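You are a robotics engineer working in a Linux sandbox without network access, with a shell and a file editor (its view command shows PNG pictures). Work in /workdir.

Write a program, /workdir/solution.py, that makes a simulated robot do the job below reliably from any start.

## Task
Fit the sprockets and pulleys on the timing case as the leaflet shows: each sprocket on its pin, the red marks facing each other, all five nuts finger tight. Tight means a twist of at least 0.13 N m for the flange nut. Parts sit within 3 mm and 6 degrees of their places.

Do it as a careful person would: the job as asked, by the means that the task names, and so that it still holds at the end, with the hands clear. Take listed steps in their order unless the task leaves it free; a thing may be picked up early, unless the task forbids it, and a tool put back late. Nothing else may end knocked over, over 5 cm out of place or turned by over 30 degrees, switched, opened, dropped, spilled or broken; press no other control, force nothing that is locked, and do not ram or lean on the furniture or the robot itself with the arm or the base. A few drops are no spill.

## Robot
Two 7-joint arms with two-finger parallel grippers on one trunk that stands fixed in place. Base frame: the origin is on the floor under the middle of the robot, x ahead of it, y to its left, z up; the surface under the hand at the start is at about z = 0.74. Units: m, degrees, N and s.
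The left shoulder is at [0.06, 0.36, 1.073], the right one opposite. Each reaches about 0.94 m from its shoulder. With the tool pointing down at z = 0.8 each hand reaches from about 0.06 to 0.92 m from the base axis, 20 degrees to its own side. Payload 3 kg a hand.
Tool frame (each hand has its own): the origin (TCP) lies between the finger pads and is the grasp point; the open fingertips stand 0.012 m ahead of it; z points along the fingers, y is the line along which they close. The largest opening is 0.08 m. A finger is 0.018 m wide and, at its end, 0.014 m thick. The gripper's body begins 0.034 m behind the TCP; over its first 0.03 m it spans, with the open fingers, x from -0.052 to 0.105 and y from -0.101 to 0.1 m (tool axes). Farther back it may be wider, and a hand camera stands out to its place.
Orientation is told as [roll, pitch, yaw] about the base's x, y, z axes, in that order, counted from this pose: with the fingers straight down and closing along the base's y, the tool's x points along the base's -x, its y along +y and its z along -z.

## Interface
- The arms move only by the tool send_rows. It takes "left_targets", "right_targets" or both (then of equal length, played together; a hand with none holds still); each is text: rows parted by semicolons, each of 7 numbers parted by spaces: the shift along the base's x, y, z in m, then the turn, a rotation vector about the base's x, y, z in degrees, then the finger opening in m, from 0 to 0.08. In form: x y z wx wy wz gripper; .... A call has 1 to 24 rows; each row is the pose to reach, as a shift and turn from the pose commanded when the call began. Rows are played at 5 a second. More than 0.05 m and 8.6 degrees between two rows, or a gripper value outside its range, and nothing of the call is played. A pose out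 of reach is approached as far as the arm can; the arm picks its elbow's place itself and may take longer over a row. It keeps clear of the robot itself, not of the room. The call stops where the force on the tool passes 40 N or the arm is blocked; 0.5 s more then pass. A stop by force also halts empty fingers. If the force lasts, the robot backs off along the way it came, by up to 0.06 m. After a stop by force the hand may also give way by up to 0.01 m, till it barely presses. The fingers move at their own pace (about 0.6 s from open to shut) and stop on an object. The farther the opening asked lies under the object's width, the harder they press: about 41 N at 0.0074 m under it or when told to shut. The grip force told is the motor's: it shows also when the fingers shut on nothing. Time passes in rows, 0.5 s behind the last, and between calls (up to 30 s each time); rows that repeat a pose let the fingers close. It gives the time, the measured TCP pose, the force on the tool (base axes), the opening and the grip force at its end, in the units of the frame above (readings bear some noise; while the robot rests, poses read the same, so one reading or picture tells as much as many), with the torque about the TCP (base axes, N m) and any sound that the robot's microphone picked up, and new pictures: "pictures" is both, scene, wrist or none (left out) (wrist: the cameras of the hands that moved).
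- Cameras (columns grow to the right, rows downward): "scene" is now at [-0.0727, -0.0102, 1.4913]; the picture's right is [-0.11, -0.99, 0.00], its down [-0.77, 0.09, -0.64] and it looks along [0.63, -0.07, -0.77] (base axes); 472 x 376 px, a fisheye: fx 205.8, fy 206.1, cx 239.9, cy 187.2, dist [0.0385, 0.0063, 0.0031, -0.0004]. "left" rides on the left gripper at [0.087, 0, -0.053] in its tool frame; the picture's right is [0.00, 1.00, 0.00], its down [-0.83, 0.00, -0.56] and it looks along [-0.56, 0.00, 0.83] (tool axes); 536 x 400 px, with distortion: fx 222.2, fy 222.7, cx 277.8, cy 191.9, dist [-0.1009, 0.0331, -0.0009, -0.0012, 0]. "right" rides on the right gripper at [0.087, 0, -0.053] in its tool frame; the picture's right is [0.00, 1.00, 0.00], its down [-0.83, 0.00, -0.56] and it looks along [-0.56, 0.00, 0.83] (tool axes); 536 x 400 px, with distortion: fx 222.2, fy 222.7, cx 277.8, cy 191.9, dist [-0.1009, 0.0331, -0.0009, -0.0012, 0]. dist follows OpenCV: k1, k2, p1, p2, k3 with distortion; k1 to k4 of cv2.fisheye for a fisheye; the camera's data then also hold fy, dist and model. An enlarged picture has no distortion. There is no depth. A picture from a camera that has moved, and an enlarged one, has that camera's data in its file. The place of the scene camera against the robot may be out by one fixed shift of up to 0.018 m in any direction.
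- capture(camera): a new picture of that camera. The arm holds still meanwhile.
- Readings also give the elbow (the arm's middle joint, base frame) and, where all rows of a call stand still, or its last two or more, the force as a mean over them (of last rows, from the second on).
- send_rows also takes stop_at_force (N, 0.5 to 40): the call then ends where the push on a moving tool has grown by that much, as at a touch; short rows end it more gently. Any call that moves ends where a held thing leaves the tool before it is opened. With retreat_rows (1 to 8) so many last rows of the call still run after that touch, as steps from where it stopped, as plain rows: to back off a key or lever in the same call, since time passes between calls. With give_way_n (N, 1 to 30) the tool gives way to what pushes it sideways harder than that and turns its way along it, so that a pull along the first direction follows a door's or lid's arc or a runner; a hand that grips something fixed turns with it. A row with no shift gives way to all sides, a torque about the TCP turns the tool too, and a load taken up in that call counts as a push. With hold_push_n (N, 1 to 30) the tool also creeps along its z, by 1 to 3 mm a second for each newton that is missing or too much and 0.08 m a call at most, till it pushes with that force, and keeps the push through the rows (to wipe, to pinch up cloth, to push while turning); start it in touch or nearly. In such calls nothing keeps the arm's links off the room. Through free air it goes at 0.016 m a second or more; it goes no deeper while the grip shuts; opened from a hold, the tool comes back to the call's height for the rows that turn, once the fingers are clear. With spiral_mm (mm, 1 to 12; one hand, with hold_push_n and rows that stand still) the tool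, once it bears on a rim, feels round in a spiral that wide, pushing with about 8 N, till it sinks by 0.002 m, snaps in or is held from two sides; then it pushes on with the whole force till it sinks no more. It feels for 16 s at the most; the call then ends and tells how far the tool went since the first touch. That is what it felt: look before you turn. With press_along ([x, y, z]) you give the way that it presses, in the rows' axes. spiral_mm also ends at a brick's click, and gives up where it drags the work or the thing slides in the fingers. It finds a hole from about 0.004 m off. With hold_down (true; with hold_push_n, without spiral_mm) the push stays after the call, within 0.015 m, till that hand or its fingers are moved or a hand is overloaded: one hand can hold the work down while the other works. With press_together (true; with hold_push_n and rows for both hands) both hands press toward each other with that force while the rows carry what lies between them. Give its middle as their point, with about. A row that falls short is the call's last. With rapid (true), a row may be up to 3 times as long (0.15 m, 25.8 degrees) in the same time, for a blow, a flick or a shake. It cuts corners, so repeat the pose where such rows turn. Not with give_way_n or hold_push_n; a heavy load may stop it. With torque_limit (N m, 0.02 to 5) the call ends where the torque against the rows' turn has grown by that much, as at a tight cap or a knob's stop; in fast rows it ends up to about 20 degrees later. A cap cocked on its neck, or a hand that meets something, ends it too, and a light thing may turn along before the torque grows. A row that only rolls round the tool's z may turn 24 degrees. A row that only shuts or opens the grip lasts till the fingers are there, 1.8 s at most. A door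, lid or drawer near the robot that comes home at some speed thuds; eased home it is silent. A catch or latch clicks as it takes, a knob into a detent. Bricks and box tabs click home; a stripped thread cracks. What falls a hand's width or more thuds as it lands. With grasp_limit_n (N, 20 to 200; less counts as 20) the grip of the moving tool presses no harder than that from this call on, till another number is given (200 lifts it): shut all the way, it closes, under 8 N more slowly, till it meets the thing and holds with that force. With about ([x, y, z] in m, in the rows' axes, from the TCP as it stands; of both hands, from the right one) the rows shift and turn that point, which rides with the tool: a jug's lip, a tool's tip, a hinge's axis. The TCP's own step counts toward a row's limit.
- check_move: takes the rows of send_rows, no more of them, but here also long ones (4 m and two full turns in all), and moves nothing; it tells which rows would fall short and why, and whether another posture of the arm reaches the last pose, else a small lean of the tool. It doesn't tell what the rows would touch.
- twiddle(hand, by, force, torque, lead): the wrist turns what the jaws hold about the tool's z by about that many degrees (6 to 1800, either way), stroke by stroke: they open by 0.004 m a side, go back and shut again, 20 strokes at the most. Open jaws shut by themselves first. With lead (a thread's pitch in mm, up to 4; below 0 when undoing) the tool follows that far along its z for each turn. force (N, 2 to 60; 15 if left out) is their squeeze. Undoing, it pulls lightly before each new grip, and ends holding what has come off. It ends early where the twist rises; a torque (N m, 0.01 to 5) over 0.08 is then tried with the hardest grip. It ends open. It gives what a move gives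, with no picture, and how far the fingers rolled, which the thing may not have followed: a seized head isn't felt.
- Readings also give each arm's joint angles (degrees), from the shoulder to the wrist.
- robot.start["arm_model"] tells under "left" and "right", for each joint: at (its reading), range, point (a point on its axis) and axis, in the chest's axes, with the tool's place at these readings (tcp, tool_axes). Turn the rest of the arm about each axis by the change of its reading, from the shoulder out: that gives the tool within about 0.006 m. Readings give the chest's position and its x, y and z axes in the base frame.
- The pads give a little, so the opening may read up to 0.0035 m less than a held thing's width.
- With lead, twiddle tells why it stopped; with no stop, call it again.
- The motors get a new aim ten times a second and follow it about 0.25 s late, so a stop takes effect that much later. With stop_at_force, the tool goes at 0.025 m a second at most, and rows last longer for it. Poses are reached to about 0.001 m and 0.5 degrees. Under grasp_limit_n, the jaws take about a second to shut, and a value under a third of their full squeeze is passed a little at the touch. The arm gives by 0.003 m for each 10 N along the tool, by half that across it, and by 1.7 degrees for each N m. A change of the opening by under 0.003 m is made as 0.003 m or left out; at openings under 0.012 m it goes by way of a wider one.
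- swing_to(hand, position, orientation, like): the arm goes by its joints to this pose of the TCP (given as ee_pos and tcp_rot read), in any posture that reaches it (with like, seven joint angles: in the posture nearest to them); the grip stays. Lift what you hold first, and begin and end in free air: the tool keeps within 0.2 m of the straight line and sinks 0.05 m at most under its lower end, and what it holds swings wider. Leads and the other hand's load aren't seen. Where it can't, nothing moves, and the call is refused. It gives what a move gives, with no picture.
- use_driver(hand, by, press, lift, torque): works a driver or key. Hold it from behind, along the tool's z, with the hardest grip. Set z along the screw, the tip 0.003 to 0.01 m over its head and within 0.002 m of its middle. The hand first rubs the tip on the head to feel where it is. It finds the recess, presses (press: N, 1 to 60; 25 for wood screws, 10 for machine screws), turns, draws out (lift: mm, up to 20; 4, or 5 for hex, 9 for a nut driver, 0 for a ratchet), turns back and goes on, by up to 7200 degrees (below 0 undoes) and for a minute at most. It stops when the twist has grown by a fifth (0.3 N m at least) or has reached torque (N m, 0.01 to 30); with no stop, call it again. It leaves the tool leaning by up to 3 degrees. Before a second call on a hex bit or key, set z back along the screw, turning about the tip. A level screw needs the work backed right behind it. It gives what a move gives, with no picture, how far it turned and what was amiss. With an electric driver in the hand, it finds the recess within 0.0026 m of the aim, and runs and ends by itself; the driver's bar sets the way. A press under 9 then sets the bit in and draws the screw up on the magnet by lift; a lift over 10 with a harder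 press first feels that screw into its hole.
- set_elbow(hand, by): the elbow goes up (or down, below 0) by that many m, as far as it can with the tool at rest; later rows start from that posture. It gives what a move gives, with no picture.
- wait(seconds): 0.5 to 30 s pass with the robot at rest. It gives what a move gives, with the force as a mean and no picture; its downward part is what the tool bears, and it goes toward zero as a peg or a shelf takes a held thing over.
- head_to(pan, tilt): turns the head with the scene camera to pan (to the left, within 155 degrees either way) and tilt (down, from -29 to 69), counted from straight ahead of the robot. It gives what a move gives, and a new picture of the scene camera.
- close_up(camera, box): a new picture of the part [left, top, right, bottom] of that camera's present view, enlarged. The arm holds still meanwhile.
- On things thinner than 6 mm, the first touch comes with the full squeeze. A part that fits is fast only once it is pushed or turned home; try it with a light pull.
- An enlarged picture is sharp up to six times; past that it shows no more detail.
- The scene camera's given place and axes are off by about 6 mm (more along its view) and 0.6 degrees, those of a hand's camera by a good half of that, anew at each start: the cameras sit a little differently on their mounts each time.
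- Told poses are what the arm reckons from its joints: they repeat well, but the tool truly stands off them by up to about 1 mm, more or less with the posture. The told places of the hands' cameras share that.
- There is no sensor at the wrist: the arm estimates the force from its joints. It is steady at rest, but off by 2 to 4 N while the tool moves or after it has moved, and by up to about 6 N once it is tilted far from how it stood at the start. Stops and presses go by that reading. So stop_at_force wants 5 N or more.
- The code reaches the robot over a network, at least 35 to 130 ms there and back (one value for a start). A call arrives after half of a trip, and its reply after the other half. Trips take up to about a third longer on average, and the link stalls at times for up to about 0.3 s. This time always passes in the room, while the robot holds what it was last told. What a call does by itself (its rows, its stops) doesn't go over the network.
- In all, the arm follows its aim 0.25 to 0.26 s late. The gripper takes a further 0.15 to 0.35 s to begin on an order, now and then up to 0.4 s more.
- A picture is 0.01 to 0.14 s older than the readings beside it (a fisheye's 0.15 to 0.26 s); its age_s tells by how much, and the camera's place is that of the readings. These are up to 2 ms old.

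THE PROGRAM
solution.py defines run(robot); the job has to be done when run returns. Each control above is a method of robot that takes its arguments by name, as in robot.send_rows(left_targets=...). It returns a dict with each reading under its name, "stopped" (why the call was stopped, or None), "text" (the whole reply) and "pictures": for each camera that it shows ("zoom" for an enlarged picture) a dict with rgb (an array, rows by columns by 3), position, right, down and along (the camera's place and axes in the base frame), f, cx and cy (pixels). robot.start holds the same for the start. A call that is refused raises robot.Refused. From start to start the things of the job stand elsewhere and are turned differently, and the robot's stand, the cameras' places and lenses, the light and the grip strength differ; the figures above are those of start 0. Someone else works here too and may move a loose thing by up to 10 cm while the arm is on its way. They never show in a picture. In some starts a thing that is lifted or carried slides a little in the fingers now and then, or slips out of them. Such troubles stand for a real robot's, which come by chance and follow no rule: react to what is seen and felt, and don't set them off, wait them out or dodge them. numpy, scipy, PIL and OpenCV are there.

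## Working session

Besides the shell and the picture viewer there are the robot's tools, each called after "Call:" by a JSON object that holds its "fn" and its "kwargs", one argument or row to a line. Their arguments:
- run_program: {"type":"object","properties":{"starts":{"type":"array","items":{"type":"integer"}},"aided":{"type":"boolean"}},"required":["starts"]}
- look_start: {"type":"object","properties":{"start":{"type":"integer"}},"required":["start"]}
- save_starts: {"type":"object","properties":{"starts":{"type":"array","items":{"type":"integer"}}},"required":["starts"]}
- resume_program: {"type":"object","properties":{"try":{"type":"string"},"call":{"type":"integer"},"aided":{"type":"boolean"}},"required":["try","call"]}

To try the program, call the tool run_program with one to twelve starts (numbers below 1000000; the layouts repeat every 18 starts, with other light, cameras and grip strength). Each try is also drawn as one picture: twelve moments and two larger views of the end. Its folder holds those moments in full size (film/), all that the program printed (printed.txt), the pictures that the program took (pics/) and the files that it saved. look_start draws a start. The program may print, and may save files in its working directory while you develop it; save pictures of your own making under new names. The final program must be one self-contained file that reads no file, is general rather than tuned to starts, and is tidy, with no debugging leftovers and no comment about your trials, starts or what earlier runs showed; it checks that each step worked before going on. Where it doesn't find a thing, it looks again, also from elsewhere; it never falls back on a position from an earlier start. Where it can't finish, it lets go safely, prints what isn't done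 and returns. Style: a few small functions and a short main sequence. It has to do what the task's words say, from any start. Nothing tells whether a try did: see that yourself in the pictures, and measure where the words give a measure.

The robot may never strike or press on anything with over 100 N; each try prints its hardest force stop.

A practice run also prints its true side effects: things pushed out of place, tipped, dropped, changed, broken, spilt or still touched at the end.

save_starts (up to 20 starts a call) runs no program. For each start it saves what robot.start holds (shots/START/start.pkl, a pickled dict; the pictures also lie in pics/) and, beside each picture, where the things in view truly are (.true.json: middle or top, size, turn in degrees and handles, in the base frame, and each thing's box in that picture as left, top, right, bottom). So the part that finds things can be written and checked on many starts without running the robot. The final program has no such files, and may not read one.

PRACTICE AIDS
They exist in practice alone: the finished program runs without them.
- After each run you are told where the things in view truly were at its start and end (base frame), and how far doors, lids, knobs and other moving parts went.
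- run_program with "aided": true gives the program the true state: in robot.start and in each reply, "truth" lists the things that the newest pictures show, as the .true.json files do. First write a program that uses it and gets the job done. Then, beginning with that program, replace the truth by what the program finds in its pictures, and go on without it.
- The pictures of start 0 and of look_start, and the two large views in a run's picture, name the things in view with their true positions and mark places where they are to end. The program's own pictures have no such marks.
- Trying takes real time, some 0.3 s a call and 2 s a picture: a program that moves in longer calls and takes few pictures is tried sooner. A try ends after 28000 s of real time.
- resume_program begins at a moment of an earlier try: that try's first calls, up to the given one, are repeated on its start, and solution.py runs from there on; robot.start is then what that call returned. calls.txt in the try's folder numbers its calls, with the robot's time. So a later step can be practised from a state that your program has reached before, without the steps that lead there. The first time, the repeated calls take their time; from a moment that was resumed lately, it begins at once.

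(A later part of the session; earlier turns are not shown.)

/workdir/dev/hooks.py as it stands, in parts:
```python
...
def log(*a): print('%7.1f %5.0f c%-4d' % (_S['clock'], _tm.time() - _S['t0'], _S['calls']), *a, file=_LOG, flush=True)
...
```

Call:
{"fn": "run_program", "kwargs": {
  "starts": [1,2,3,4,5,12,13,14,15],
  "aided": true
}}

```text
start 1: the program ran to its end; ended at 309 s after 172 calls; force stops 0; side effects: none; picture: runs/016_start1/film.png
truly, at the start (base frame, m): drive pin middle [0.62, 0.517, 0.752], turned 141.0 degrees; cam sprocket middle [0.44, 0.337, 0.755], turned -178.0 degrees; sprocket washer middle [0.642, 0.384, 0.756], turned -67.0 degrees; drive pin middle [0.732, 0.048, 0.752], turned 96.0 degrees; cam sprocket middle [0.672, 0.198, 0.755], turned 90.0 degrees; sprocket washer middle [0.664, 0.333, 0.756], turned -67.0 degrees; crank sprocket middle [0.449, -0.454, 0.753], turned 7.0 degrees; belt guide middle [0.681, -0.448, 0.756], turned -124.0 degrees; idler pulley middle [0.581, -0.348, 0.753], turned -89.0 degrees; tensioner pulley middle [0.386, -0.036, 0.753], turned -54.0 degrees; flange nut middle [0.718, -0.564, 0.746], turned 177.0 degrees; flange nut middle [0.694, -0.146, 0.746], turned -64.0 degrees; flange nut middle [0.772, -0.302, 0.746], turned -5.0 degrees; flange nut middle [0.653, -0.263, 0.746], turned -2.0 degrees; flange nut middle [0.462, -0.079, 0.746], turned -55.0 degrees; pin rack middle [0.55, 0.345, 0.748], turned -90.0 degrees
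truly, at the end (base frame, m): drive pin middle [0.651, 0.063, 0.768], turned 128.0 degrees; cam sprocket middle [0.44, 0.337, 0.755], turned -178.0 degrees; sprocket washer middle [0.642, 0.384, 0.756], turned -67.0 degrees; drive pin middle [0.732, 0.048, 0.752], turned 96.0 degrees; cam sprocket middle [0.672, 0.198, 0.755], turned 90.0 degrees; sprocket washer middle [0.664, 0.333, 0.756], turned -67.0 degrees; crank sprocket middle [0.449, -0.454, 0.753], turned 7.0 degrees; belt guide middle [0.681, -0.448, 0.756], turned -124.0 degrees; idler pulley middle [0.581, -0.348, 0.753], turned -89.0 degrees; tensioner pulley middle [0.386, -0.036, 0.753], turned -54.0 degrees; flange nut middle [0.718, -0.564, 0.746], turned 177.0 degrees; flange nut middle [0.694, -0.146, 0.746], turned -64.0 degrees; flange nut middle [0.772, -0.302, 0.746], turned -5.0 degrees; flange nut middle [0.653, -0.263, 0.746], turned -2.0 degrees; flange nut middle [0.462, -0.079, 0.746], turned -55.0 degrees; guide rest middle [0.681, -0.448, 0.747], turned -124.0 degrees
drive pin for the near cam stud: none can be reached
drive pin for the near cam stud: it has been moved
drive pin for the near cam stud: it has been moved
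drive pin for the near cam stud: it is not where it was seen
drive pin for the near cam stud: none can be reached

start 2: the program ran to its end; ended at 839 s after 522 calls; force stops 0; side effects: none; picture: runs/016_start2/film.png
truly, at the start (base frame, m): drive pin middle [0.761, 0.415, 0.752], turned -161.0 degrees; cam sprocket middle [0.45, 0.204, 0.755], turned 24.0 degrees; sprocket washer middle [0.627, 0.44, 0.756], turned -84.0 degrees; drive pin middle [0.71, 0.371, 0.752], turned -98.0 degrees; cam sprocket middle [0.68, 0.278, 0.755], turned -110.0 degrees; sprocket washer middle [0.633, 0.385, 0.756], turned -84.0 degrees; crank sprocket middle [0.737, -0.5, 0.753], turned 104.0 degrees; belt guide middle [0.767, -0.37, 0.756], turned -114.0 degrees; idler pulley middle [0.673, -0.152, 0.753], turned -54.0 degrees; tensioner pulley middle [0.599, -0.281, 0.753], turned 79.0 degrees; flange nut middle [0.453, 0.076, 0.746], turned -116.0 degrees; flange nut middle [0.441, -0.42, 0.746], turned 34.0 degrees; flange nut middle [0.392, -0.04, 0.746], turned -128.0 degrees; flange nut middle [0.84, -0.211, 0.746], turned 97.0 degrees; flange nut middle [0.537, -0.465, 0.746], turned -146.0 degrees; pin rack middle [0.55, 0.395, 0.748], turned -90.0 degrees
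truly, at the end (base frame, m): drive pin middle [0.569, 0.113, 0.768], turned 15.0 degrees; cam sprocket middle [0.667, 0.113, 0.783], turned -178.0 degrees; sprocket washer middle [0.553, 0.113, 0.8], turned -123.0 degrees; drive pin middle [0.651, 0.113, 0.768], turned -103.0 degrees; cam sprocket middle [0.553, 0.113, 0.783], turned -2.0 degrees; sprocket washer middle [0.667, 0.113, 0.8], turned -54.0 degrees; crank sprocket middle [0.61, -0.112, 0.781], turned -92.0 degrees; belt guide middle [0.61, -0.112, 0.796], turned -94.0 degrees; idler pulley middle [0.676, -0.017, 0.781], turned -14.0 degrees; tensioner pulley middle [0.544, -0.004, 0.781], turned 99.0 degrees; flange nut middle [0.491, 0.001, 0.75], turned -68.0 degrees; flange nut middle [0.667, 0.113, 0.818], turned -170.0 degrees; flange nut middle [0.553, 0.113, 0.818], turned 10.0 degrees; flange nut middle [0.544, -0.004, 0.809], turned -180.0 degrees; timing leaflet middle [0.866, 0.039, 0.873], turned -91.0 degrees; pin rack middle [0.55, 0.395, 0.748], turned -90.0 degrees
cam sprocket for the far cam stud: the left hand was stopped: stopped in row 6 (left hand): the held thing left the tool; the commanded pose is now the measured one
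cam sprocket for the far cam stud: it does not go home
cam sprocket for the near cam stud: it has been moved
flange nut for the far cam stud: the left hand was stopped: stopped in row 6 (left hand): the held thing left the tool; the commanded pose is now the measured one
flange nut for the idler stud: none can be reached

start 3: the program ran to its end; ended at 974 s after 444 calls; force stops 0; side effects: none; picture: runs/016_start3/film.png
truly, at the start (base frame, m): drive pin middle [0.36, 0.149, 0.752], turned 44.0 degrees; cam sprocket middle [0.471, 0.382, 0.755], turned 91.0 degrees; sprocket washer middle [0.642, 0.523, 0.756], turned -96.0 degrees; drive pin middle [0.807, 0.42, 0.752], turned 94.0 degrees; cam sprocket middle [0.642, 0.353, 0.755], turned -90.0 degrees; sprocket washer middle [0.635, 0.467, 0.756], turned -96.0 degrees; crank sprocket middle [0.593, -0.225, 0.753], turned 157.0 degrees; belt guide middle [0.782, -0.233, 0.756], turned -84.0 degrees; idler pulley middle [0.7, -0.004, 0.753], turned -51.0 degrees; tensioner pulley middle [0.418, 0.07, 0.753], turned -148.0 degrees; flange nut middle [0.589, -0.109, 0.746], turned -22.0 degrees; flange nut middle [0.448, -0.097, 0.746], turned 149.0 degrees; flange nut middle [0.514, -0.292, 0.746], turned -103.0 degrees; flange nut middle [0.486, 0.023, 0.746], turned -17.0 degrees; flange nut middle [0.706, -0.168, 0.746], turned -67.0 degrees; pin rack middle [0.55, 0.495, 0.748], turned -90.0 degrees
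truly, at the end (base frame, m): drive pin middle [0.569, 0.213, 0.768], turned 165.0 degrees; cam sprocket middle [0.553, 0.213, 0.783], turned -2.0 degrees; sprocket washer middle [0.553, 0.213, 0.8], turned -126.0 degrees; drive pin middle [0.651, 0.213, 0.768], turned 147.0 degrees; cam sprocket middle [0.667, 0.213, 0.783], turned -178.0 degrees; sprocket washer middle [0.668, 0.213, 0.8], turned -156.0 degrees; crank sprocket middle [0.61, -0.012, 0.781], turned -91.0 degrees; belt guide middle [0.61, -0.013, 0.796], turned -65.0 degrees; idler pulley middle [0.676, 0.083, 0.781], turned -51.0 degrees; tensioner pulley middle [0.544, 0.096, 0.781], turned -158.0 degrees; flange nut middle [0.553, 0.213, 0.818], turned -101.0 degrees; flange nut middle [0.61, -0.012, 0.813], turned 111.0 degrees; flange nut middle [0.676, 0.083, 0.801], turned -60.0 degrees; flange nut middle [0.667, 0.213, 0.818], turned -100.0 degrees; flange nut middle [0.544, 0.096, 0.809], turned -110.0 degrees; pin rack middle [0.55, 0.495, 0.748], turned -90.0 degrees
drive pin for the near cam stud: none can be reached
flange nut for the idler stud: it does not come tight
flange nut for the idler stud: none is to be seen
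flange nut for the idler stud: none is to be seen
flange nut for the idler stud: none is to be seen

start 4: the program ran to its end; ended at 756 s after 369 calls; force stops 0; side effects: none; picture: runs/016_start4/film.png
truly, at the start (base frame, m): drive pin middle [0.734, 0.35, 0.752], turned 68.0 degrees; cam sprocket middle [0.515, 0.155, 0.755], turned 139.0 degrees; sprocket washer middle [0.676, 0.416, 0.756], turned -85.0 degrees; drive pin middle [0.79, 0.154, 0.752], turned 53.0 degrees; cam sprocket middle [0.84, 0.337, 0.755], turned 68.0 degrees; sprocket washer middle [0.681, 0.36, 0.756], turned -85.0 degrees; crank sprocket middle [0.597, -0.283, 0.753], turned -60.0 degrees; belt guide middle [0.773, -0.345, 0.756], turned -101.0 degrees; idler pulley middle [0.716, -0.222, 0.753], turned 33.0 degrees; tensioner pulley middle [0.458, -0.089, 0.753], turned -166.0 degrees; flange nut middle [0.766, -0.515, 0.746], turned -101.0 degrees; flange nut middle [0.706, -0.427, 0.746], turned -148.0 degrees; flange nut middle [0.891, -0.335, 0.746], turned 87.0 degrees; flange nut middle [0.605, -0.369, 0.746], turned 177.0 degrees; flange nut middle [0.546, -0.363, 0.746], turned 5.0 degrees; pin rack middle [0.6, 0.345, 0.748], turned -90.0 degrees
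truly, at the end (base frame, m): drive pin middle [0.619, 0.063, 0.768], turned -105.0 degrees; cam sprocket middle [0.717, 0.063, 0.783], turned -180.0 degrees; sprocket washer middle [0.602, 0.063, 0.8], turned -115.0 degrees; drive pin middle [0.701, 0.063, 0.768], turned 54.0 degrees; cam sprocket middle [0.603, 0.063, 0.783], turned -1.0 degrees; sprocket washer middle [0.717, 0.063, 0.8], turned -65.0 degrees; crank sprocket middle [0.66, -0.162, 0.781], turned -88.0 degrees; belt guide middle [0.66, -0.162, 0.796], turned -81.0 degrees; idler pulley middle [0.726, -0.067, 0.781], turned 63.0 degrees; tensioner pulley middle [0.594, -0.054, 0.781], turned -165.0 degrees; flange nut middle [0.726, -0.067, 0.801], turned -69.0 degrees; flange nut middle [0.594, -0.054, 0.809], turned 179.0 degrees; flange nut middle [0.717, 0.063, 0.818], turned 60.0 degrees; flange nut middle [0.66, -0.162, 0.813], turned 111.0 degrees; flange nut middle [0.603, 0.063, 0.818], turned -50.0 degrees

start 5: the program ran to its end; ended at 741 s after 368 calls; force stops 0; side effects: none; picture: runs/016_start5/film.png
truly, at the start (base frame, m): drive pin middle [0.447, 0.073, 0.752], turned 99.0 degrees; cam sprocket middle [0.529, 0.22, 0.755], turned -13.0 degrees; sprocket washer middle [0.668, 0.382, 0.756], turned -101.0 degrees; drive pin middle [0.655, 0.166, 0.752], turned -2.0 degrees; cam sprocket middle [0.809, 0.388, 0.755], turned 31.0 degrees; sprocket washer middle [0.657, 0.327, 0.756], turned -101.0 degrees; crank sprocket middle [0.544, -0.201, 0.753], turned -141.0 degrees; belt guide middle [0.706, -0.422, 0.756], turned -118.0 degrees; idler pulley middle [0.673, -0.283, 0.753], turned -6.0 degrees; tensioner pulley middle [0.682, -0.198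, 0.753], turned 173.0 degrees; flange nut middle [0.454, -0.124, 0.746], turned 50.0 degrees; flange nut middle [0.415, -0.373, 0.746], turned 95.0 degrees; flange nut middle [0.619, -0.506, 0.746], turned -67.0 degrees; flange nut middle [0.806, -0.336, 0.746], turned -175.0 degrees; flange nut middle [0.807, -0.239, 0.746], turned -111.0 degrees; guide rest middle [0.706, -0.422, 0.747], turned -118.0 degrees
truly, at the end (base frame, m): drive pin middle [0.569, 0.063, 0.768], turned -125.0 degrees; cam sprocket middle [0.667, 0.063, 0.783], turned -179.0 degrees; sprocket washer middle [0.553, 0.063, 0.8], turned -132.0 degrees; drive pin middle [0.651, 0.063, 0.768], turned 15.0 degrees; cam sprocket middle [0.553, 0.063, 0.783], turned -3.0 degrees; sprocket washer middle [0.667, 0.062, 0.8], turned -171.0 degrees; crank sprocket middle [0.61, -0.162, 0.781], turned -88.0 degrees; belt guide middle [0.611, -0.162, 0.796], turned -97.0 degrees; idler pulley middle [0.676, -0.067, 0.781], turned 24.0 degrees; tensioner pulley middle [0.544, -0.054, 0.781], turned -157.0 degrees; flange nut middle [0.667, 0.063, 0.818], turned 0.0 degrees; flange nut middle [0.544, -0.054, 0.809], turned 60.0 degrees; flange nut middle [0.676, -0.067, 0.801], turned -10.0 degrees; flange nut middle [0.61, -0.162, 0.813], turned 109.0 degrees; flange nut middle [0.553, 0.063, 0.818], turned -171.0 degrees; pin rack middle [0.55, 0.345, 0.748], turned -90.0 degrees

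start 12: the program ran to its end; ended at 622 s after 388 calls; force stops 0; side effects: none; picture: runs/016_start12/film.png
truly, at the start (base frame, m): drive pin middle [0.549, 0.345, 0.752], turned -27.0 degrees; cam sprocket middle [0.484, 0.127, 0.755], turned -122.0 degrees; sprocket washer middle [0.774, 0.192, 0.756], turned -90.0 degrees; drive pin middle [0.901, 0.263, 0.752], turned 128.0 degrees; cam sprocket middle [0.66, 0.127, 0.755], turned -88.0 degrees; sprocket washer middle [0.773, 0.136, 0.756], turned -90.0 degrees; crank sprocket middle [0.578, -0.33, 0.753], turned 133.0 degrees; belt guide middle [0.784, -0.491, 0.756], turned -106.0 degrees; idler pulley middle [0.498, -0.224, 0.753], turned -53.0 degrees; tensioner pulley middle [0.92, -0.421, 0.753], turned 47.0 degrees; flange nut middle [0.723, -0.363, 0.746], turned 180.0 degrees; flange nut middle [0.699, -0.308, 0.746], turned 87.0 degrees; flange nut middle [0.768, -0.377, 0.746], turned -32.0 degrees; flange nut middle [0.7, -0.595, 0.746], turned 87.0 degrees; flange nut middle [0.595, -0.426, 0.746], turned -152.0 degrees; pin rack middle [0.6, 0.245, 0.748], turned -90.0 degrees
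truly, at the end (base frame, m): drive pin middle [0.619, -0.037, 0.768], turned 164.0 degrees; cam sprocket middle [0.603, -0.037, 0.783], turned 1.0 degrees; sprocket washer middle [0.603, -0.037, 0.8], turned -109.0 degrees; drive pin middle [0.701, -0.037, 0.768], turned 57.0 degrees; cam sprocket middle [0.717, -0.037, 0.783], turned -176.0 degrees; sprocket washer middle [0.718, -0.037, 0.8], turned -78.0 degrees; crank sprocket middle [0.66, -0.262, 0.781], turned -90.0 degrees; belt guide middle [0.66, -0.262, 0.796], turned -88.0 degrees; idler pulley middle [0.726, -0.167, 0.781], turned -53.0 degrees; tensioner pulley middle [0.594, -0.154, 0.781], turned 89.0 degrees; flange nut middle [0.723, -0.363, 0.746], turned 180.0 degrees; flange nut middle [0.699, -0.308, 0.746], turned 87.0 degrees; flange nut middle [0.768, -0.377, 0.746], turned -32.0 degrees; flange nut middle [0.7, -0.595, 0.746], turned 87.0 degrees; guide rest middle [0.784, -0.491, 0.747], turned -106.0 degrees; timing leaflet middle [0.923, -0.09, 0.873], turned -91.0 degrees
tensioner pulley for the tensioner stud: the right hand does not reach
flange nut for the far cam stud: it has been moved
flange nut for the far cam stud: it has been moved
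flange nut for the far cam stud: it has been moved
flange nut for the far cam stud: it has been moved

start 13: the program ran to its end; ended at 1066 s after 508 calls; force stops 0; side effects: none; picture: runs/016_start13/film.png
truly, at the start (base frame, m): drive pin middle [0.528, 0.113, 0.752], turned 74.0 degrees; cam sprocket middle [0.428, 0.239, 0.755], turned -163.0 degrees; sprocket washer middle [0.681, 0.402, 0.756], turned -87.0 degrees; drive pin middle [0.555, 0.268, 0.752], turned 180.0 degrees; cam sprocket middle [0.806, 0.421, 0.755], turned 119.0 degrees; sprocket washer middle [0.684, 0.346, 0.756], turned -87.0 degrees; crank sprocket middle [0.618, -0.118, 0.753], turned 67.0 degrees; belt guide middle [0.779, -0.284, 0.756], turned -91.0 degrees; idler pulley middle [0.697, -0.406, 0.753], turned 107.0 degrees; tensioner pulley middle [0.436, -0.243, 0.753], turned 83.0 degrees; flange nut middle [0.868, -0.176, 0.746], turned 90.0 degrees; flange nut middle [0.488, -0.025, 0.746], turned -81.0 degrees; flange nut middle [0.665, -0.179, 0.746], turned 105.0 degrees; flange nut middle [0.649, -0.275, 0.746], turned 49.0 degrees; flange nut middle [0.789, -0.17, 0.746], turned -32.0 degrees; washer rest middle [0.682, 0.374, 0.747], turned -87.0 degrees
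truly, at the end (base frame, m): drive pin middle [0.619, 0.163, 0.768], turned -78.0 degrees; cam sprocket middle [0.603, 0.163, 0.783], turned 1.0 degrees; sprocket washer middle [0.604, 0.163, 0.8], turned -107.0 degrees; drive pin middle [0.701, 0.163, 0.768], turned -170.0 degrees; cam sprocket middle [0.717, 0.163, 0.783], turned 179.0 degrees; sprocket washer middle [0.718, 0.163, 0.8], turned -57.0 degrees; crank sprocket middle [0.66, -0.062, 0.781], turned -87.0 degrees; belt guide middle [0.66, -0.062, 0.796], turned -83.0 degrees; idler pulley middle [0.726, 0.033, 0.781], turned 137.0 degrees; tensioner pulley middle [0.594, 0.046, 0.781], turned 104.0 degrees; flange nut middle [0.726, 0.033, 0.801], turned 60.0 degrees; flange nut middle [0.717, 0.163, 0.818], turned -171.0 degrees; flange nut middle [0.603, 0.163, 0.818], turned 20.0 degrees; flange nut middle [0.594, 0.046, 0.809], turned 9.0 degrees; flange nut middle [0.66, -0.062, 0.813], turned -121.0 degrees; pin rack middle [0.6, 0.445, 0.748], turned -90.0 degrees
drive pin for the near cam stud: neither hand suits
crank sprocket for the crank stud: it does not go home
flange nut for the idler stud: it does not come tight
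flange nut for the idler stud: none is to be seen
flange nut for the idler stud: none is to be seen

start 14: the program ran to its end; ended at 730 s after 339 calls; force stops 0; side effects: none; picture: runs/016_start14/film.png
truly, at the start (base frame, m): drive pin middle [0.583, 0.292, 0.752], turned -11.0 degrees; cam sprocket middle [0.428, 0.187, 0.755], turned 151.0 degrees; sprocket washer middle [0.79, 0.488, 0.756], turned -104.0 degrees; drive pin middle [0.548, 0.363, 0.752], turned 60.0 degrees; cam sprocket middle [0.72, 0.277, 0.755], turned 38.0 degrees; sprocket washer middle [0.776, 0.434, 0.756], turned -104.0 degrees; crank sprocket middle [0.535, -0.408, 0.753], turned -177.0 degrees; belt guide middle [0.833, -0.286, 0.756], turned -101.0 degrees; idler pulley middle [0.694, -0.444, 0.753], turned -13.0 degrees; tensioner pulley middle [0.74, -0.138, 0.753], turned -34.0 degrees; flange nut middle [0.628, -0.276, 0.746], turned 99.0 degrees; flange nut middle [0.75, -0.219, 0.746], turned -4.0 degrees; flange nut middle [0.515, -0.32, 0.746], turned 114.0 degrees; flange nut middle [0.589, -0.086, 0.746], turned -106.0 degrees; flange nut middle [0.729, -0.285, 0.746], turned -37.0 degrees; pin rack middle [0.6, 0.445, 0.748], turned -90.0 degrees
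truly, at the end (base frame, m): drive pin middle [0.701, 0.163, 0.768], turned 0.0 degrees; cam sprocket middle [0.603, 0.163, 0.783], turned 0.0 degrees; sprocket washer middle [0.604, 0.163, 0.8], turned -133.0 degrees; drive pin middle [0.619, 0.163, 0.768], turned -121.0 degrees; cam sprocket middle [0.717, 0.163, 0.783], turned 178.0 degrees; sprocket washer middle [0.718, 0.163, 0.8], turned -174.0 degrees; crank sprocket middle [0.66, -0.062, 0.781], turned -89.0 degrees; belt guide middle [0.66, -0.061, 0.796], turned -101.0 degrees; idler pulley middle [0.726, 0.033, 0.781], turned 27.0 degrees; tensioner pulley middle [0.594, 0.046, 0.781], turned 6.0 degrees; flange nut middle [0.66, -0.062, 0.813], turned 60.0 degrees; flange nut middle [0.603, 0.163, 0.818], turned -50.0 degrees; flange nut middle [0.726, 0.033, 0.801], turned 119.0 degrees; flange nut middle [0.717, 0.163, 0.818], turned -50.0 degrees; flange nut middle [0.594, 0.046, 0.809], turned -51.0 degrees; pin rack middle [0.6, 0.445, 0.748], turned -90.0 degrees

start 15: the program ran to its end; ended at 583 s after 381 calls; force stops 0; side effects: none; picture: runs/016_start15/film.png
truly, at the start (base frame, m): drive pin middle [0.616, 0.442, 0.752], turned 97.0 degrees; cam sprocket middle [0.497, 0.219, 0.755], turned 163.0 degrees; sprocket washer middle [0.674, 0.39, 0.756], turned -85.0 degrees; drive pin middle [0.807, 0.09, 0.752], turned -28.0 degrees; cam sprocket middle [0.798, 0.263, 0.755], turned -94.0 degrees; sprocket washer middle [0.679, 0.334, 0.756], turned -85.0 degrees; crank sprocket middle [0.773, -0.284, 0.753], turned -93.0 degrees; belt guide middle [0.882, -0.381, 0.756], turned -122.0 degrees; idler pulley middle [0.565, -0.26, 0.753], turned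 73.0 degrees; tensioner pulley middle [0.655, -0.505, 0.753], turned 173.0 degrees; flange nut middle [0.609, -0.187, 0.746], turned 147.0 degrees; flange nut middle [0.71, -0.433, 0.746], turned -113.0 degrees; flange nut middle [0.656, -0.392, 0.746], turned -14.0 degrees; flange nut middle [0.497, -0.146, 0.746], turned 101.0 degrees; flange nut middle [0.611, -0.359, 0.746], turned 129.0 degrees; pin rack middle [0.6, 0.345, 0.748], turned -90.0 degrees
truly, at the end (base frame, m): drive pin middle [0.619, 0.063, 0.768], turned -97.0 degrees; cam sprocket middle [0.603, 0.063, 0.783], turned 1.0 degrees; sprocket washer middle [0.603, 0.063, 0.8], turned -114.0 degrees; drive pin middle [0.701, 0.063, 0.768], turned -29.0 degrees; cam sprocket middle [0.717, 0.063, 0.783], turned -178.0 degrees; sprocket washer middle [0.717, 0.064, 0.8], turned -65.0 degrees; crank sprocket middle [0.66, -0.162, 0.781], turned -88.0 degrees; belt guide middle [0.66, -0.162, 0.796], turned -117.0 degrees; idler pulley middle [0.726, -0.067, 0.781], turned 82.0 degrees; tensioner pulley middle [0.594, -0.054, 0.781], turned -148.0 degrees; flange nut middle [0.609, -0.187, 0.746], turned 147.0 degrees; flange nut middle [0.71, -0.433, 0.746], turned -113.0 degrees; flange nut middle [0.656, -0.392, 0.746], turned -14.0 degrees; flange nut middle [0.497, -0.146, 0.746], turned 101.0 degrees; flange nut middle [0.611, -0.359, 0.746], turned 129.0 degrees; guide rest middle [0.881, -0.38, 0.747], turned -124.0 degrees
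flange nut for the far cam stud: it has been moved
flange nut for the far cam stud: it has been moved
flange nut for the far cam stud: it is not where it was seen
flange nut for the far cam stud: it is not where it was seen
flange nut for the far cam stud: it has been moved
```

```bash
cd /workdir; cat > dev/tr.sh <<'EOF'
#!/bin/bash
# tr.sh run start before
grep -B${3:-6} "TROUBLE in carry\|Traceback" /workdir/runs/$1_start$2/log.txt | sed 's/^ *//; s/  */ /g; s/ tall \[.*//' | cut -c1-${4:-200}
EOF
chmod +x dev/tr.sh; for s in 1 12 15; do echo == $s; dev/tr.sh 016 $s 5; done
```

```text
== 1
123.8 189 c65 align v023 standing 1 [652.38 62.59 760.09 -0. 0. ] d [-0.08 0.32 -0.83 0. 0. ] share 0.28
123.8 189 c65 align v023 standing 1 [652.49 62.61 765.2 -0. 0. ] d [0.02 0.33 0.28 0. 0. ] share 0.40
123.8 189 c65 align v023 standing 1 [652.42 62.59 768.3 -0. 0. ] d [-0.05 0.31 -0.62 0. 0. ] share 0.30
123.8 189 c65 CARRY drive pin->far cam True
123.8 192 c65 TROUBLE in choose none can be reached
123.8 192 c65 TROUBLE in carry none can be reached
--
176.1 248 c92 send l 2 [737.7 47.7 859.1] [0.0, 0.1, -1.2] F [0.4, 2.6, 3.0] g16.9 
177.7 250 c93 send l 5 [738.3 47.2 785.9] [0.0, 0.1, -1.2] F [-0.3, 1.4, 2.2] g16.9 
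179.2 251 c94 send l 4 [738.3 47.3 785.9] [0.0, 0.1, -1.2] F [-0.3, 1.3, 2.2] g16.9 
180.6 252 c95 send l 4 [737.2 47.9 786.6] [0.0, 0.1, -1.2] F [0.0, 0.7, 3.3] g16.9 
180.6 252 c96 align v033 standing 1 [733.08 47.53 740.92 1.77 0. ] d [-0.38 -0.19 0. 3.1 0. ] share 0.42
180.6 252 c96 TROUBLE in carry it has been moved
--
227.6 309 c121 CHOOSE drive pin->near cam [733.75 47.45 740.92 0.45 0. ] left grasp [ 4. 0. 25.5 -10. 0. ] open 17 put [390. 90. 740.11 -30. 0. ] direct False
231.3 311 c122 send l 1 [737.4 52. 872.2] [-0.1, 0.2, 0.1] F [1.6, 1.2, 0.2] g16.9 
232.4 312 c123 send l 2 [737.3 47.4 860.1] [-0.1, 0.3, -9.6] F [-0.8, 1.9, 0.6] g16.9 
234.0 314 c124 send l 5 [737.7 47.2 786.7] [-0.1, 0.3, -9.5] F [0.2, 1.8, 0.6] g16.9 
234.0 315 c125 align v043 standing 1 [733.21 47.48 740.92 -0.9 0. ] d [-0.53 0.03 0. -1.35 0. ] share 0.37
234.0 315 c125 TROUBLE in carry it has been moved
--
263.7 364 c147 FIND_PARTS cam s(674,197) cam s(443,336) idler(580,-348) tensi(388,-37) belt (679,-449) sproc(666,333) sproc(644,383) crank(447,-453) flang(695,-145) flang(462,-77) flang(715,-562) flan
275.4 374 c148 send r 3 [ 349.6 -539.5 1090.2] [0.1, -0.2, 0.1] F [0.4, 1.3, -1.5] g80.1 
280.0 378 c149 send l 20 [741. 36.8 859.6] [-0.2, 0.0, -0.1] F [0.8, 1.6, 2.0] g16.9 
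280.0 380 c150 align v052 standing 1 [736.87 39.91 740.92 -0. 0. ] d [-7.53 3.08 0. -0. 0. ] share 0.23
280.0 380 c150 TROUBLE in choose it is not where it was seen
280.0 380 c150 TROUBLE in carry it is not where it was seen
--
303.8 409 c167 send r 8 [ 724.4 -95.1 1090.1] [-0.1, 0.0, 0.0] F [-0.1, -0.9, -1.2] g80.1 
306.6 413 c169 send r 9 [ 724.9 -395.2 1089.8] [-0.1, 0.0, 0.0] F [0.8, -0.2, -2.0] g80.1 
308.9 416 c171 send r 8 [ 455. -394.6 1089.6] [-0.1, -0.1, 0.0] F [1.8, 0.1, -2.6] g80.1 
308.9 428 c172 FIND_PARTS cam s(674,196) cam s(442,336) idler(580,-348) tensi(385,-35) belt (679,-449) sproc(665,333) sproc(644,383) crank(447,-452) flang(716,-562) flang(463,-78) flang(769,-299) flan
308.9 431 c172 TROUBLE in choose none can be reached
308.9 431 c172 TROUBLE in carry none can be reached
== 12
389.9 499 c229 truth tensioner pulley [450. -1. 795.] 87.0 tilt 0
390.7 500 c230 send r 2 [444.8 -3.5 806.2] [-0.2, -35.9, 40.1] F [-0.4, -1.6, -2.2] g55.5 ['right hand out of reach, approached as far as the arm can: row 1 (row 1: joint 6 at its end (1 is at the sho
390.7 500 c230 truth tensioner pulley [450. 0. 792.] 87.0 tilt 0
391.5 502 c231 send r 1 [445.1 -3.5 802.8] [-0.1, -35.1, 40.0] F [0.4, -1.5, -1.4] g55.5 ['right hand out of reach, approached as far as the arm can: row 1 (row 1: joint 6 at its end (1 is at the shou
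391.5 502 c231 truth tensioner pulley [450. 0. 789.] 87.0 tilt 1
391.5 502 c231 TROUBLE in carry the right hand does not reach
--
493.4 619 c298 send r 1 [ 700.6 -308.6 860.3] [0.3, 0.3, -33.1] F [0.1, -1.5, -0.3] g26.4 
495.3 620 c299 send r 6 [ 701.3 -308.8 769.1] [0.3, 0.2, -33.0] F [0.7, -0.9, -1.0] g26.4 
496.7 621 c300 send r 4 [ 701.3 -308.7 769.2] [0.3, 0.2, -33.0] F [0.8, -1.0, -1.0] g26.4 
496.7 622 c301 align v073 standing 2 [ 701.03 -308.33 739.17 146.58 0. ] d [0. 0. 0. 0. 0.] share 0.00
496.7 622 c301 align v073 standing 3 [ 701.03 -308.33 739.17 296.58 0. ] d [0. 0. 0. 0. 0.] share 0.00
496.7 622 c301 TROUBLE in carry it has been moved
--
535.7 667 c327 send r 1 [ 695.4 -310.5 872.1] [0.1, 0.9, -29.7] F [-0.2, -0.5, -1.5] g26.4 
536.5 667 c328 send r 1 [ 700.2 -308.2 859.6] [0.3, 0.5, -32.9] F [-0.4, -1.8, -1.1] g26.4 
538.4 669 c329 send r 6 [ 700.8 -307.8 769.2] [0.3, 0.5, -32.8] F [1.5, -0.2, -0.3] g26.4 
538.4 670 c330 align v083 standing 2 [ 700.84 -308.24 739.17 -92.81 0. ] d [0. 0. 0. 0. 0.] share 0.00
538.4 670 c330 align v083 standing 3 [ 700.84 -308.24 739.17 -260.81 0. ] d [0. 0. 0. 0. 0.] share 0.00
538.4 670 c330 TROUBLE in carry it has been moved
--
576.5 713 c356 send r 1 [ 696.1 -309.6 871.1] [0.2, 0.8, -29.7] F [0.3, -1.9, 0.0] g26.4 
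577.4 713 c357 send r 1 [ 700.8 -308.8 859.2] [0.4, 0.3, -32.8] F [0.0, -0.9, -0.6] g26.4 
579.2 715 c358 send r 6 [ 700.5 -308.8 769.5] [0.4, 0.3, -32.7] F [1.0, -1.3, 1.5] g26.4 
579.2 716 c359 align v093 standing 2 [ 700.83 -308.67 739.17 -93.15 0. ] d [0. 0. 0. 0. 0.] share 0.00
579.2 716 c359 align v093 standing 3 [ 700.83 -308.67 739.17 -204.15 0. ] d [0. 0. 0. 0. 0.] share 0.00
579.2 716 c359 TROUBLE in carry it has been moved
--
618.8 761 c385 send r 1 [ 696.1 -310.8 872.1] [0.2, 0.8, -29.5] F [0.1, -0.3, -0.2] g26.4 
619.7 762 c386 send r 1 [ 700.9 -308.9 860.3] [0.4, 0.5, -32.9] F [0.6, -1.0, -0.5] g26.4 
621.6 763 c387 send r 6 [ 701. -309. 769.2] [0.4, 0.5, -32.8] F [0.3, -1.0, -0.6] g26.4 
621.6 764 c388 align v103 standing 2 [ 700.99 -308.52 739.17 -93.11 0. ] d [0. 0. 0. 0. 0.] share 0.00
621.6 764 c388 align v103 standing 3 [ 700.99 -308.52 739.17 -201.11 0. ] d [0. 0. 0. 0. 0.] share 0.00
621.6 764 c388 TROUBLE in carry it has been moved
== 15
410.8 540 c265 send l 1 [ 609.2 -182.9 871.4] [-0.2, -0.4, -150.3] F [1.4, -1.3, -1.5] g25.5 
411.5 540 c266 send l 1 [ 609. -186.3 861. ] [-0.2, 0.0, -153.6] F [1.2, -1.5, 0.3] g25.5 
413.3 542 c267 send l 6 [ 609.1 -186.5 771. ] [-0.2, 0.0, -153.5] F [0.9, -0.3, 0.8] g25.5 
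413.3 543 c268 align v064 standing 2 [ 610. -185.01 740.84 -93.19 0. ] d [0.67 1.32 0. 0. 0. ] share 0.25
413.3 543 c268 align v064 standing 3 [ 609.99 -185.04 740.84 -18.07 0. ] d [-0.01 -0.04 0. 0.12 0. ] share 0.24
413.3 543 c268 TROUBLE in carry it has been moved
--
454.9 585 c295 send l 1 [ 605.2 -186.3 871.5] [-0.2, -0.1, -150.8] F [1.4, -0.3, 0.0] g25.5 
455.7 586 c296 send l 1 [ 609.1 -186.6 860.5] [-0.1, -0.1, -152.3] F [0.5, -0.4, 0.1] g25.5 
457.4 587 c297 send l 6 [ 609.8 -186.4 770.9] [-0.1, -0.1, -152.2] F [1.1, 0.0, -0.7] g25.5 
457.4 588 c298 align v074 standing 2 [ 609.64 -185.89 740.84 -31.92 0. ] d [0.28 0.58 0. 0. 0. ] share 0.23
457.4 588 c298 align v074 standing 3 [ 609.75 -185.81 740.84 3.77 0. ] d [ 0.11 0.08 0. -0.31 0. ] share 0.23
457.4 588 c298 TROUBLE in carry it has been moved
--
496.9 631 c322 send l 22 [ 608.4 -184.1 859.2] [-0.3, 0.0, -150.4] F [0.0, 0.5, -0.4] g25.5 
497.8 632 c323 send l 2 [ 608.7 -184. 859.7] [-0.2, 0.1, -150.3] F [0.0, 0.5, -0.4] g25.5 
497.8 633 c324 align v083 standing 2 [ 609.27 -186.51 740.84 0. 0. ] d [ 0.3 -3. 0. 0. 0. ] share 0.35
497.8 633 c324 align v083 standing 3 [ 609.27 -186.56 740.84 27.22 0. ] d [ 0.01 -0.05 0. 0.22 0. ] share 0.39
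497.8 633 c324 TROUBLE in choose it is not where it was seen
497.8 633 c324 TROUBLE in carry it is not where it was seen
--
535.7 676 c348 send l 22 [ 606.6 -183. 859.7] [-0.5, -0.3, -150.3] F [0.3, -0.5, -1.5] g25.5 
536.7 676 c349 send l 2 [ 607. -182.9 860.2] [-0.3, -0.2, -150.3] F [0.6, -0.7, -1.6] g25.5 
536.7 677 c350 align v092 standing 2 [ 609.56 -186.53 740.84 0. 0. ] d [ 2.15 -4.14 0. 0. 0. ] share 0.39
536.7 677 c350 align v092 standing 3 [ 609.59 -186.52 740.84 -34.85 0. ] d [0.02 0. 0. 1.15 0. ] share 0.42
536.7 677 c350 TROUBLE in choose it is not where it was seen
536.7 677 c350 TROUBLE in carry it is not where it was seen
--
579.9 725 c378 send l 1 [ 609.4 -186.5 859.8] [-0.2, -0.4, -150.8] F [2.0, -0.1, 1.0] g25.5 
581.6 727 c379 send l 6 [ 609.3 -185.9 771. ] [-0.2, -0.3, -150.7] F [0.5, 0.9, 0.5] g25.5 
583.0 728 c380 send l 4 [ 609.5 -186.7 770.8] [-0.2, -0.3, -150.7] F [0.5, 0.9, 0.3] g25.5 
583.0 729 c381 align v102 standing 2 [ 609.85 -187.61 740.84 149.26 0. ] d [ 0.31 -1.04 0. 0. 0. ] share 0.27
583.0 729 c381 align v102 standing 3 [ 610.2 -187.82 740.84 251.6 0. ] d [ 0.35 -0.21 0. 0.34 0. ] share 0.25
583.0 729 c381 TROUBLE in carry it has been moved
```

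```bash
cd /workdir; cat > dev/ov.py <<'EOF'
import sys,cv2,numpy as np
# usage: ov.py cols scale run_start:n ...
cols=int(sys.argv[1]); sc=float(sys.argv[2]); ims=[]
for a in sys.argv[3:]:
    r,s,ns=a.split(':')
    for n in ns.split(','):
        im=cv2.imread('/workdir/runs/%s_start%s/o%03d.jpg'%(r,s,int(n))); im=cv2.resize(im,(int(1072*sc),int(800*sc)),interpolation=cv2.INTER_AREA)
        cv2.putText(im,s+':'+n,(5,25),0,0.8,(0,255,255),2); ims.append(im)
while len(ims)%cols: ims.append(ims[0]*0)
cv2.imwrite('/workdir/pics/t.png',np.vstack([np.hstack(ims[i:i+cols]) for i in range(0,len(ims),cols)]))
EOF
python3 dev/ov.py 3 0.55 016:1:32,33,52 016:12:72,73,71 016:15:63,64,83
```

```text
(no output)
```

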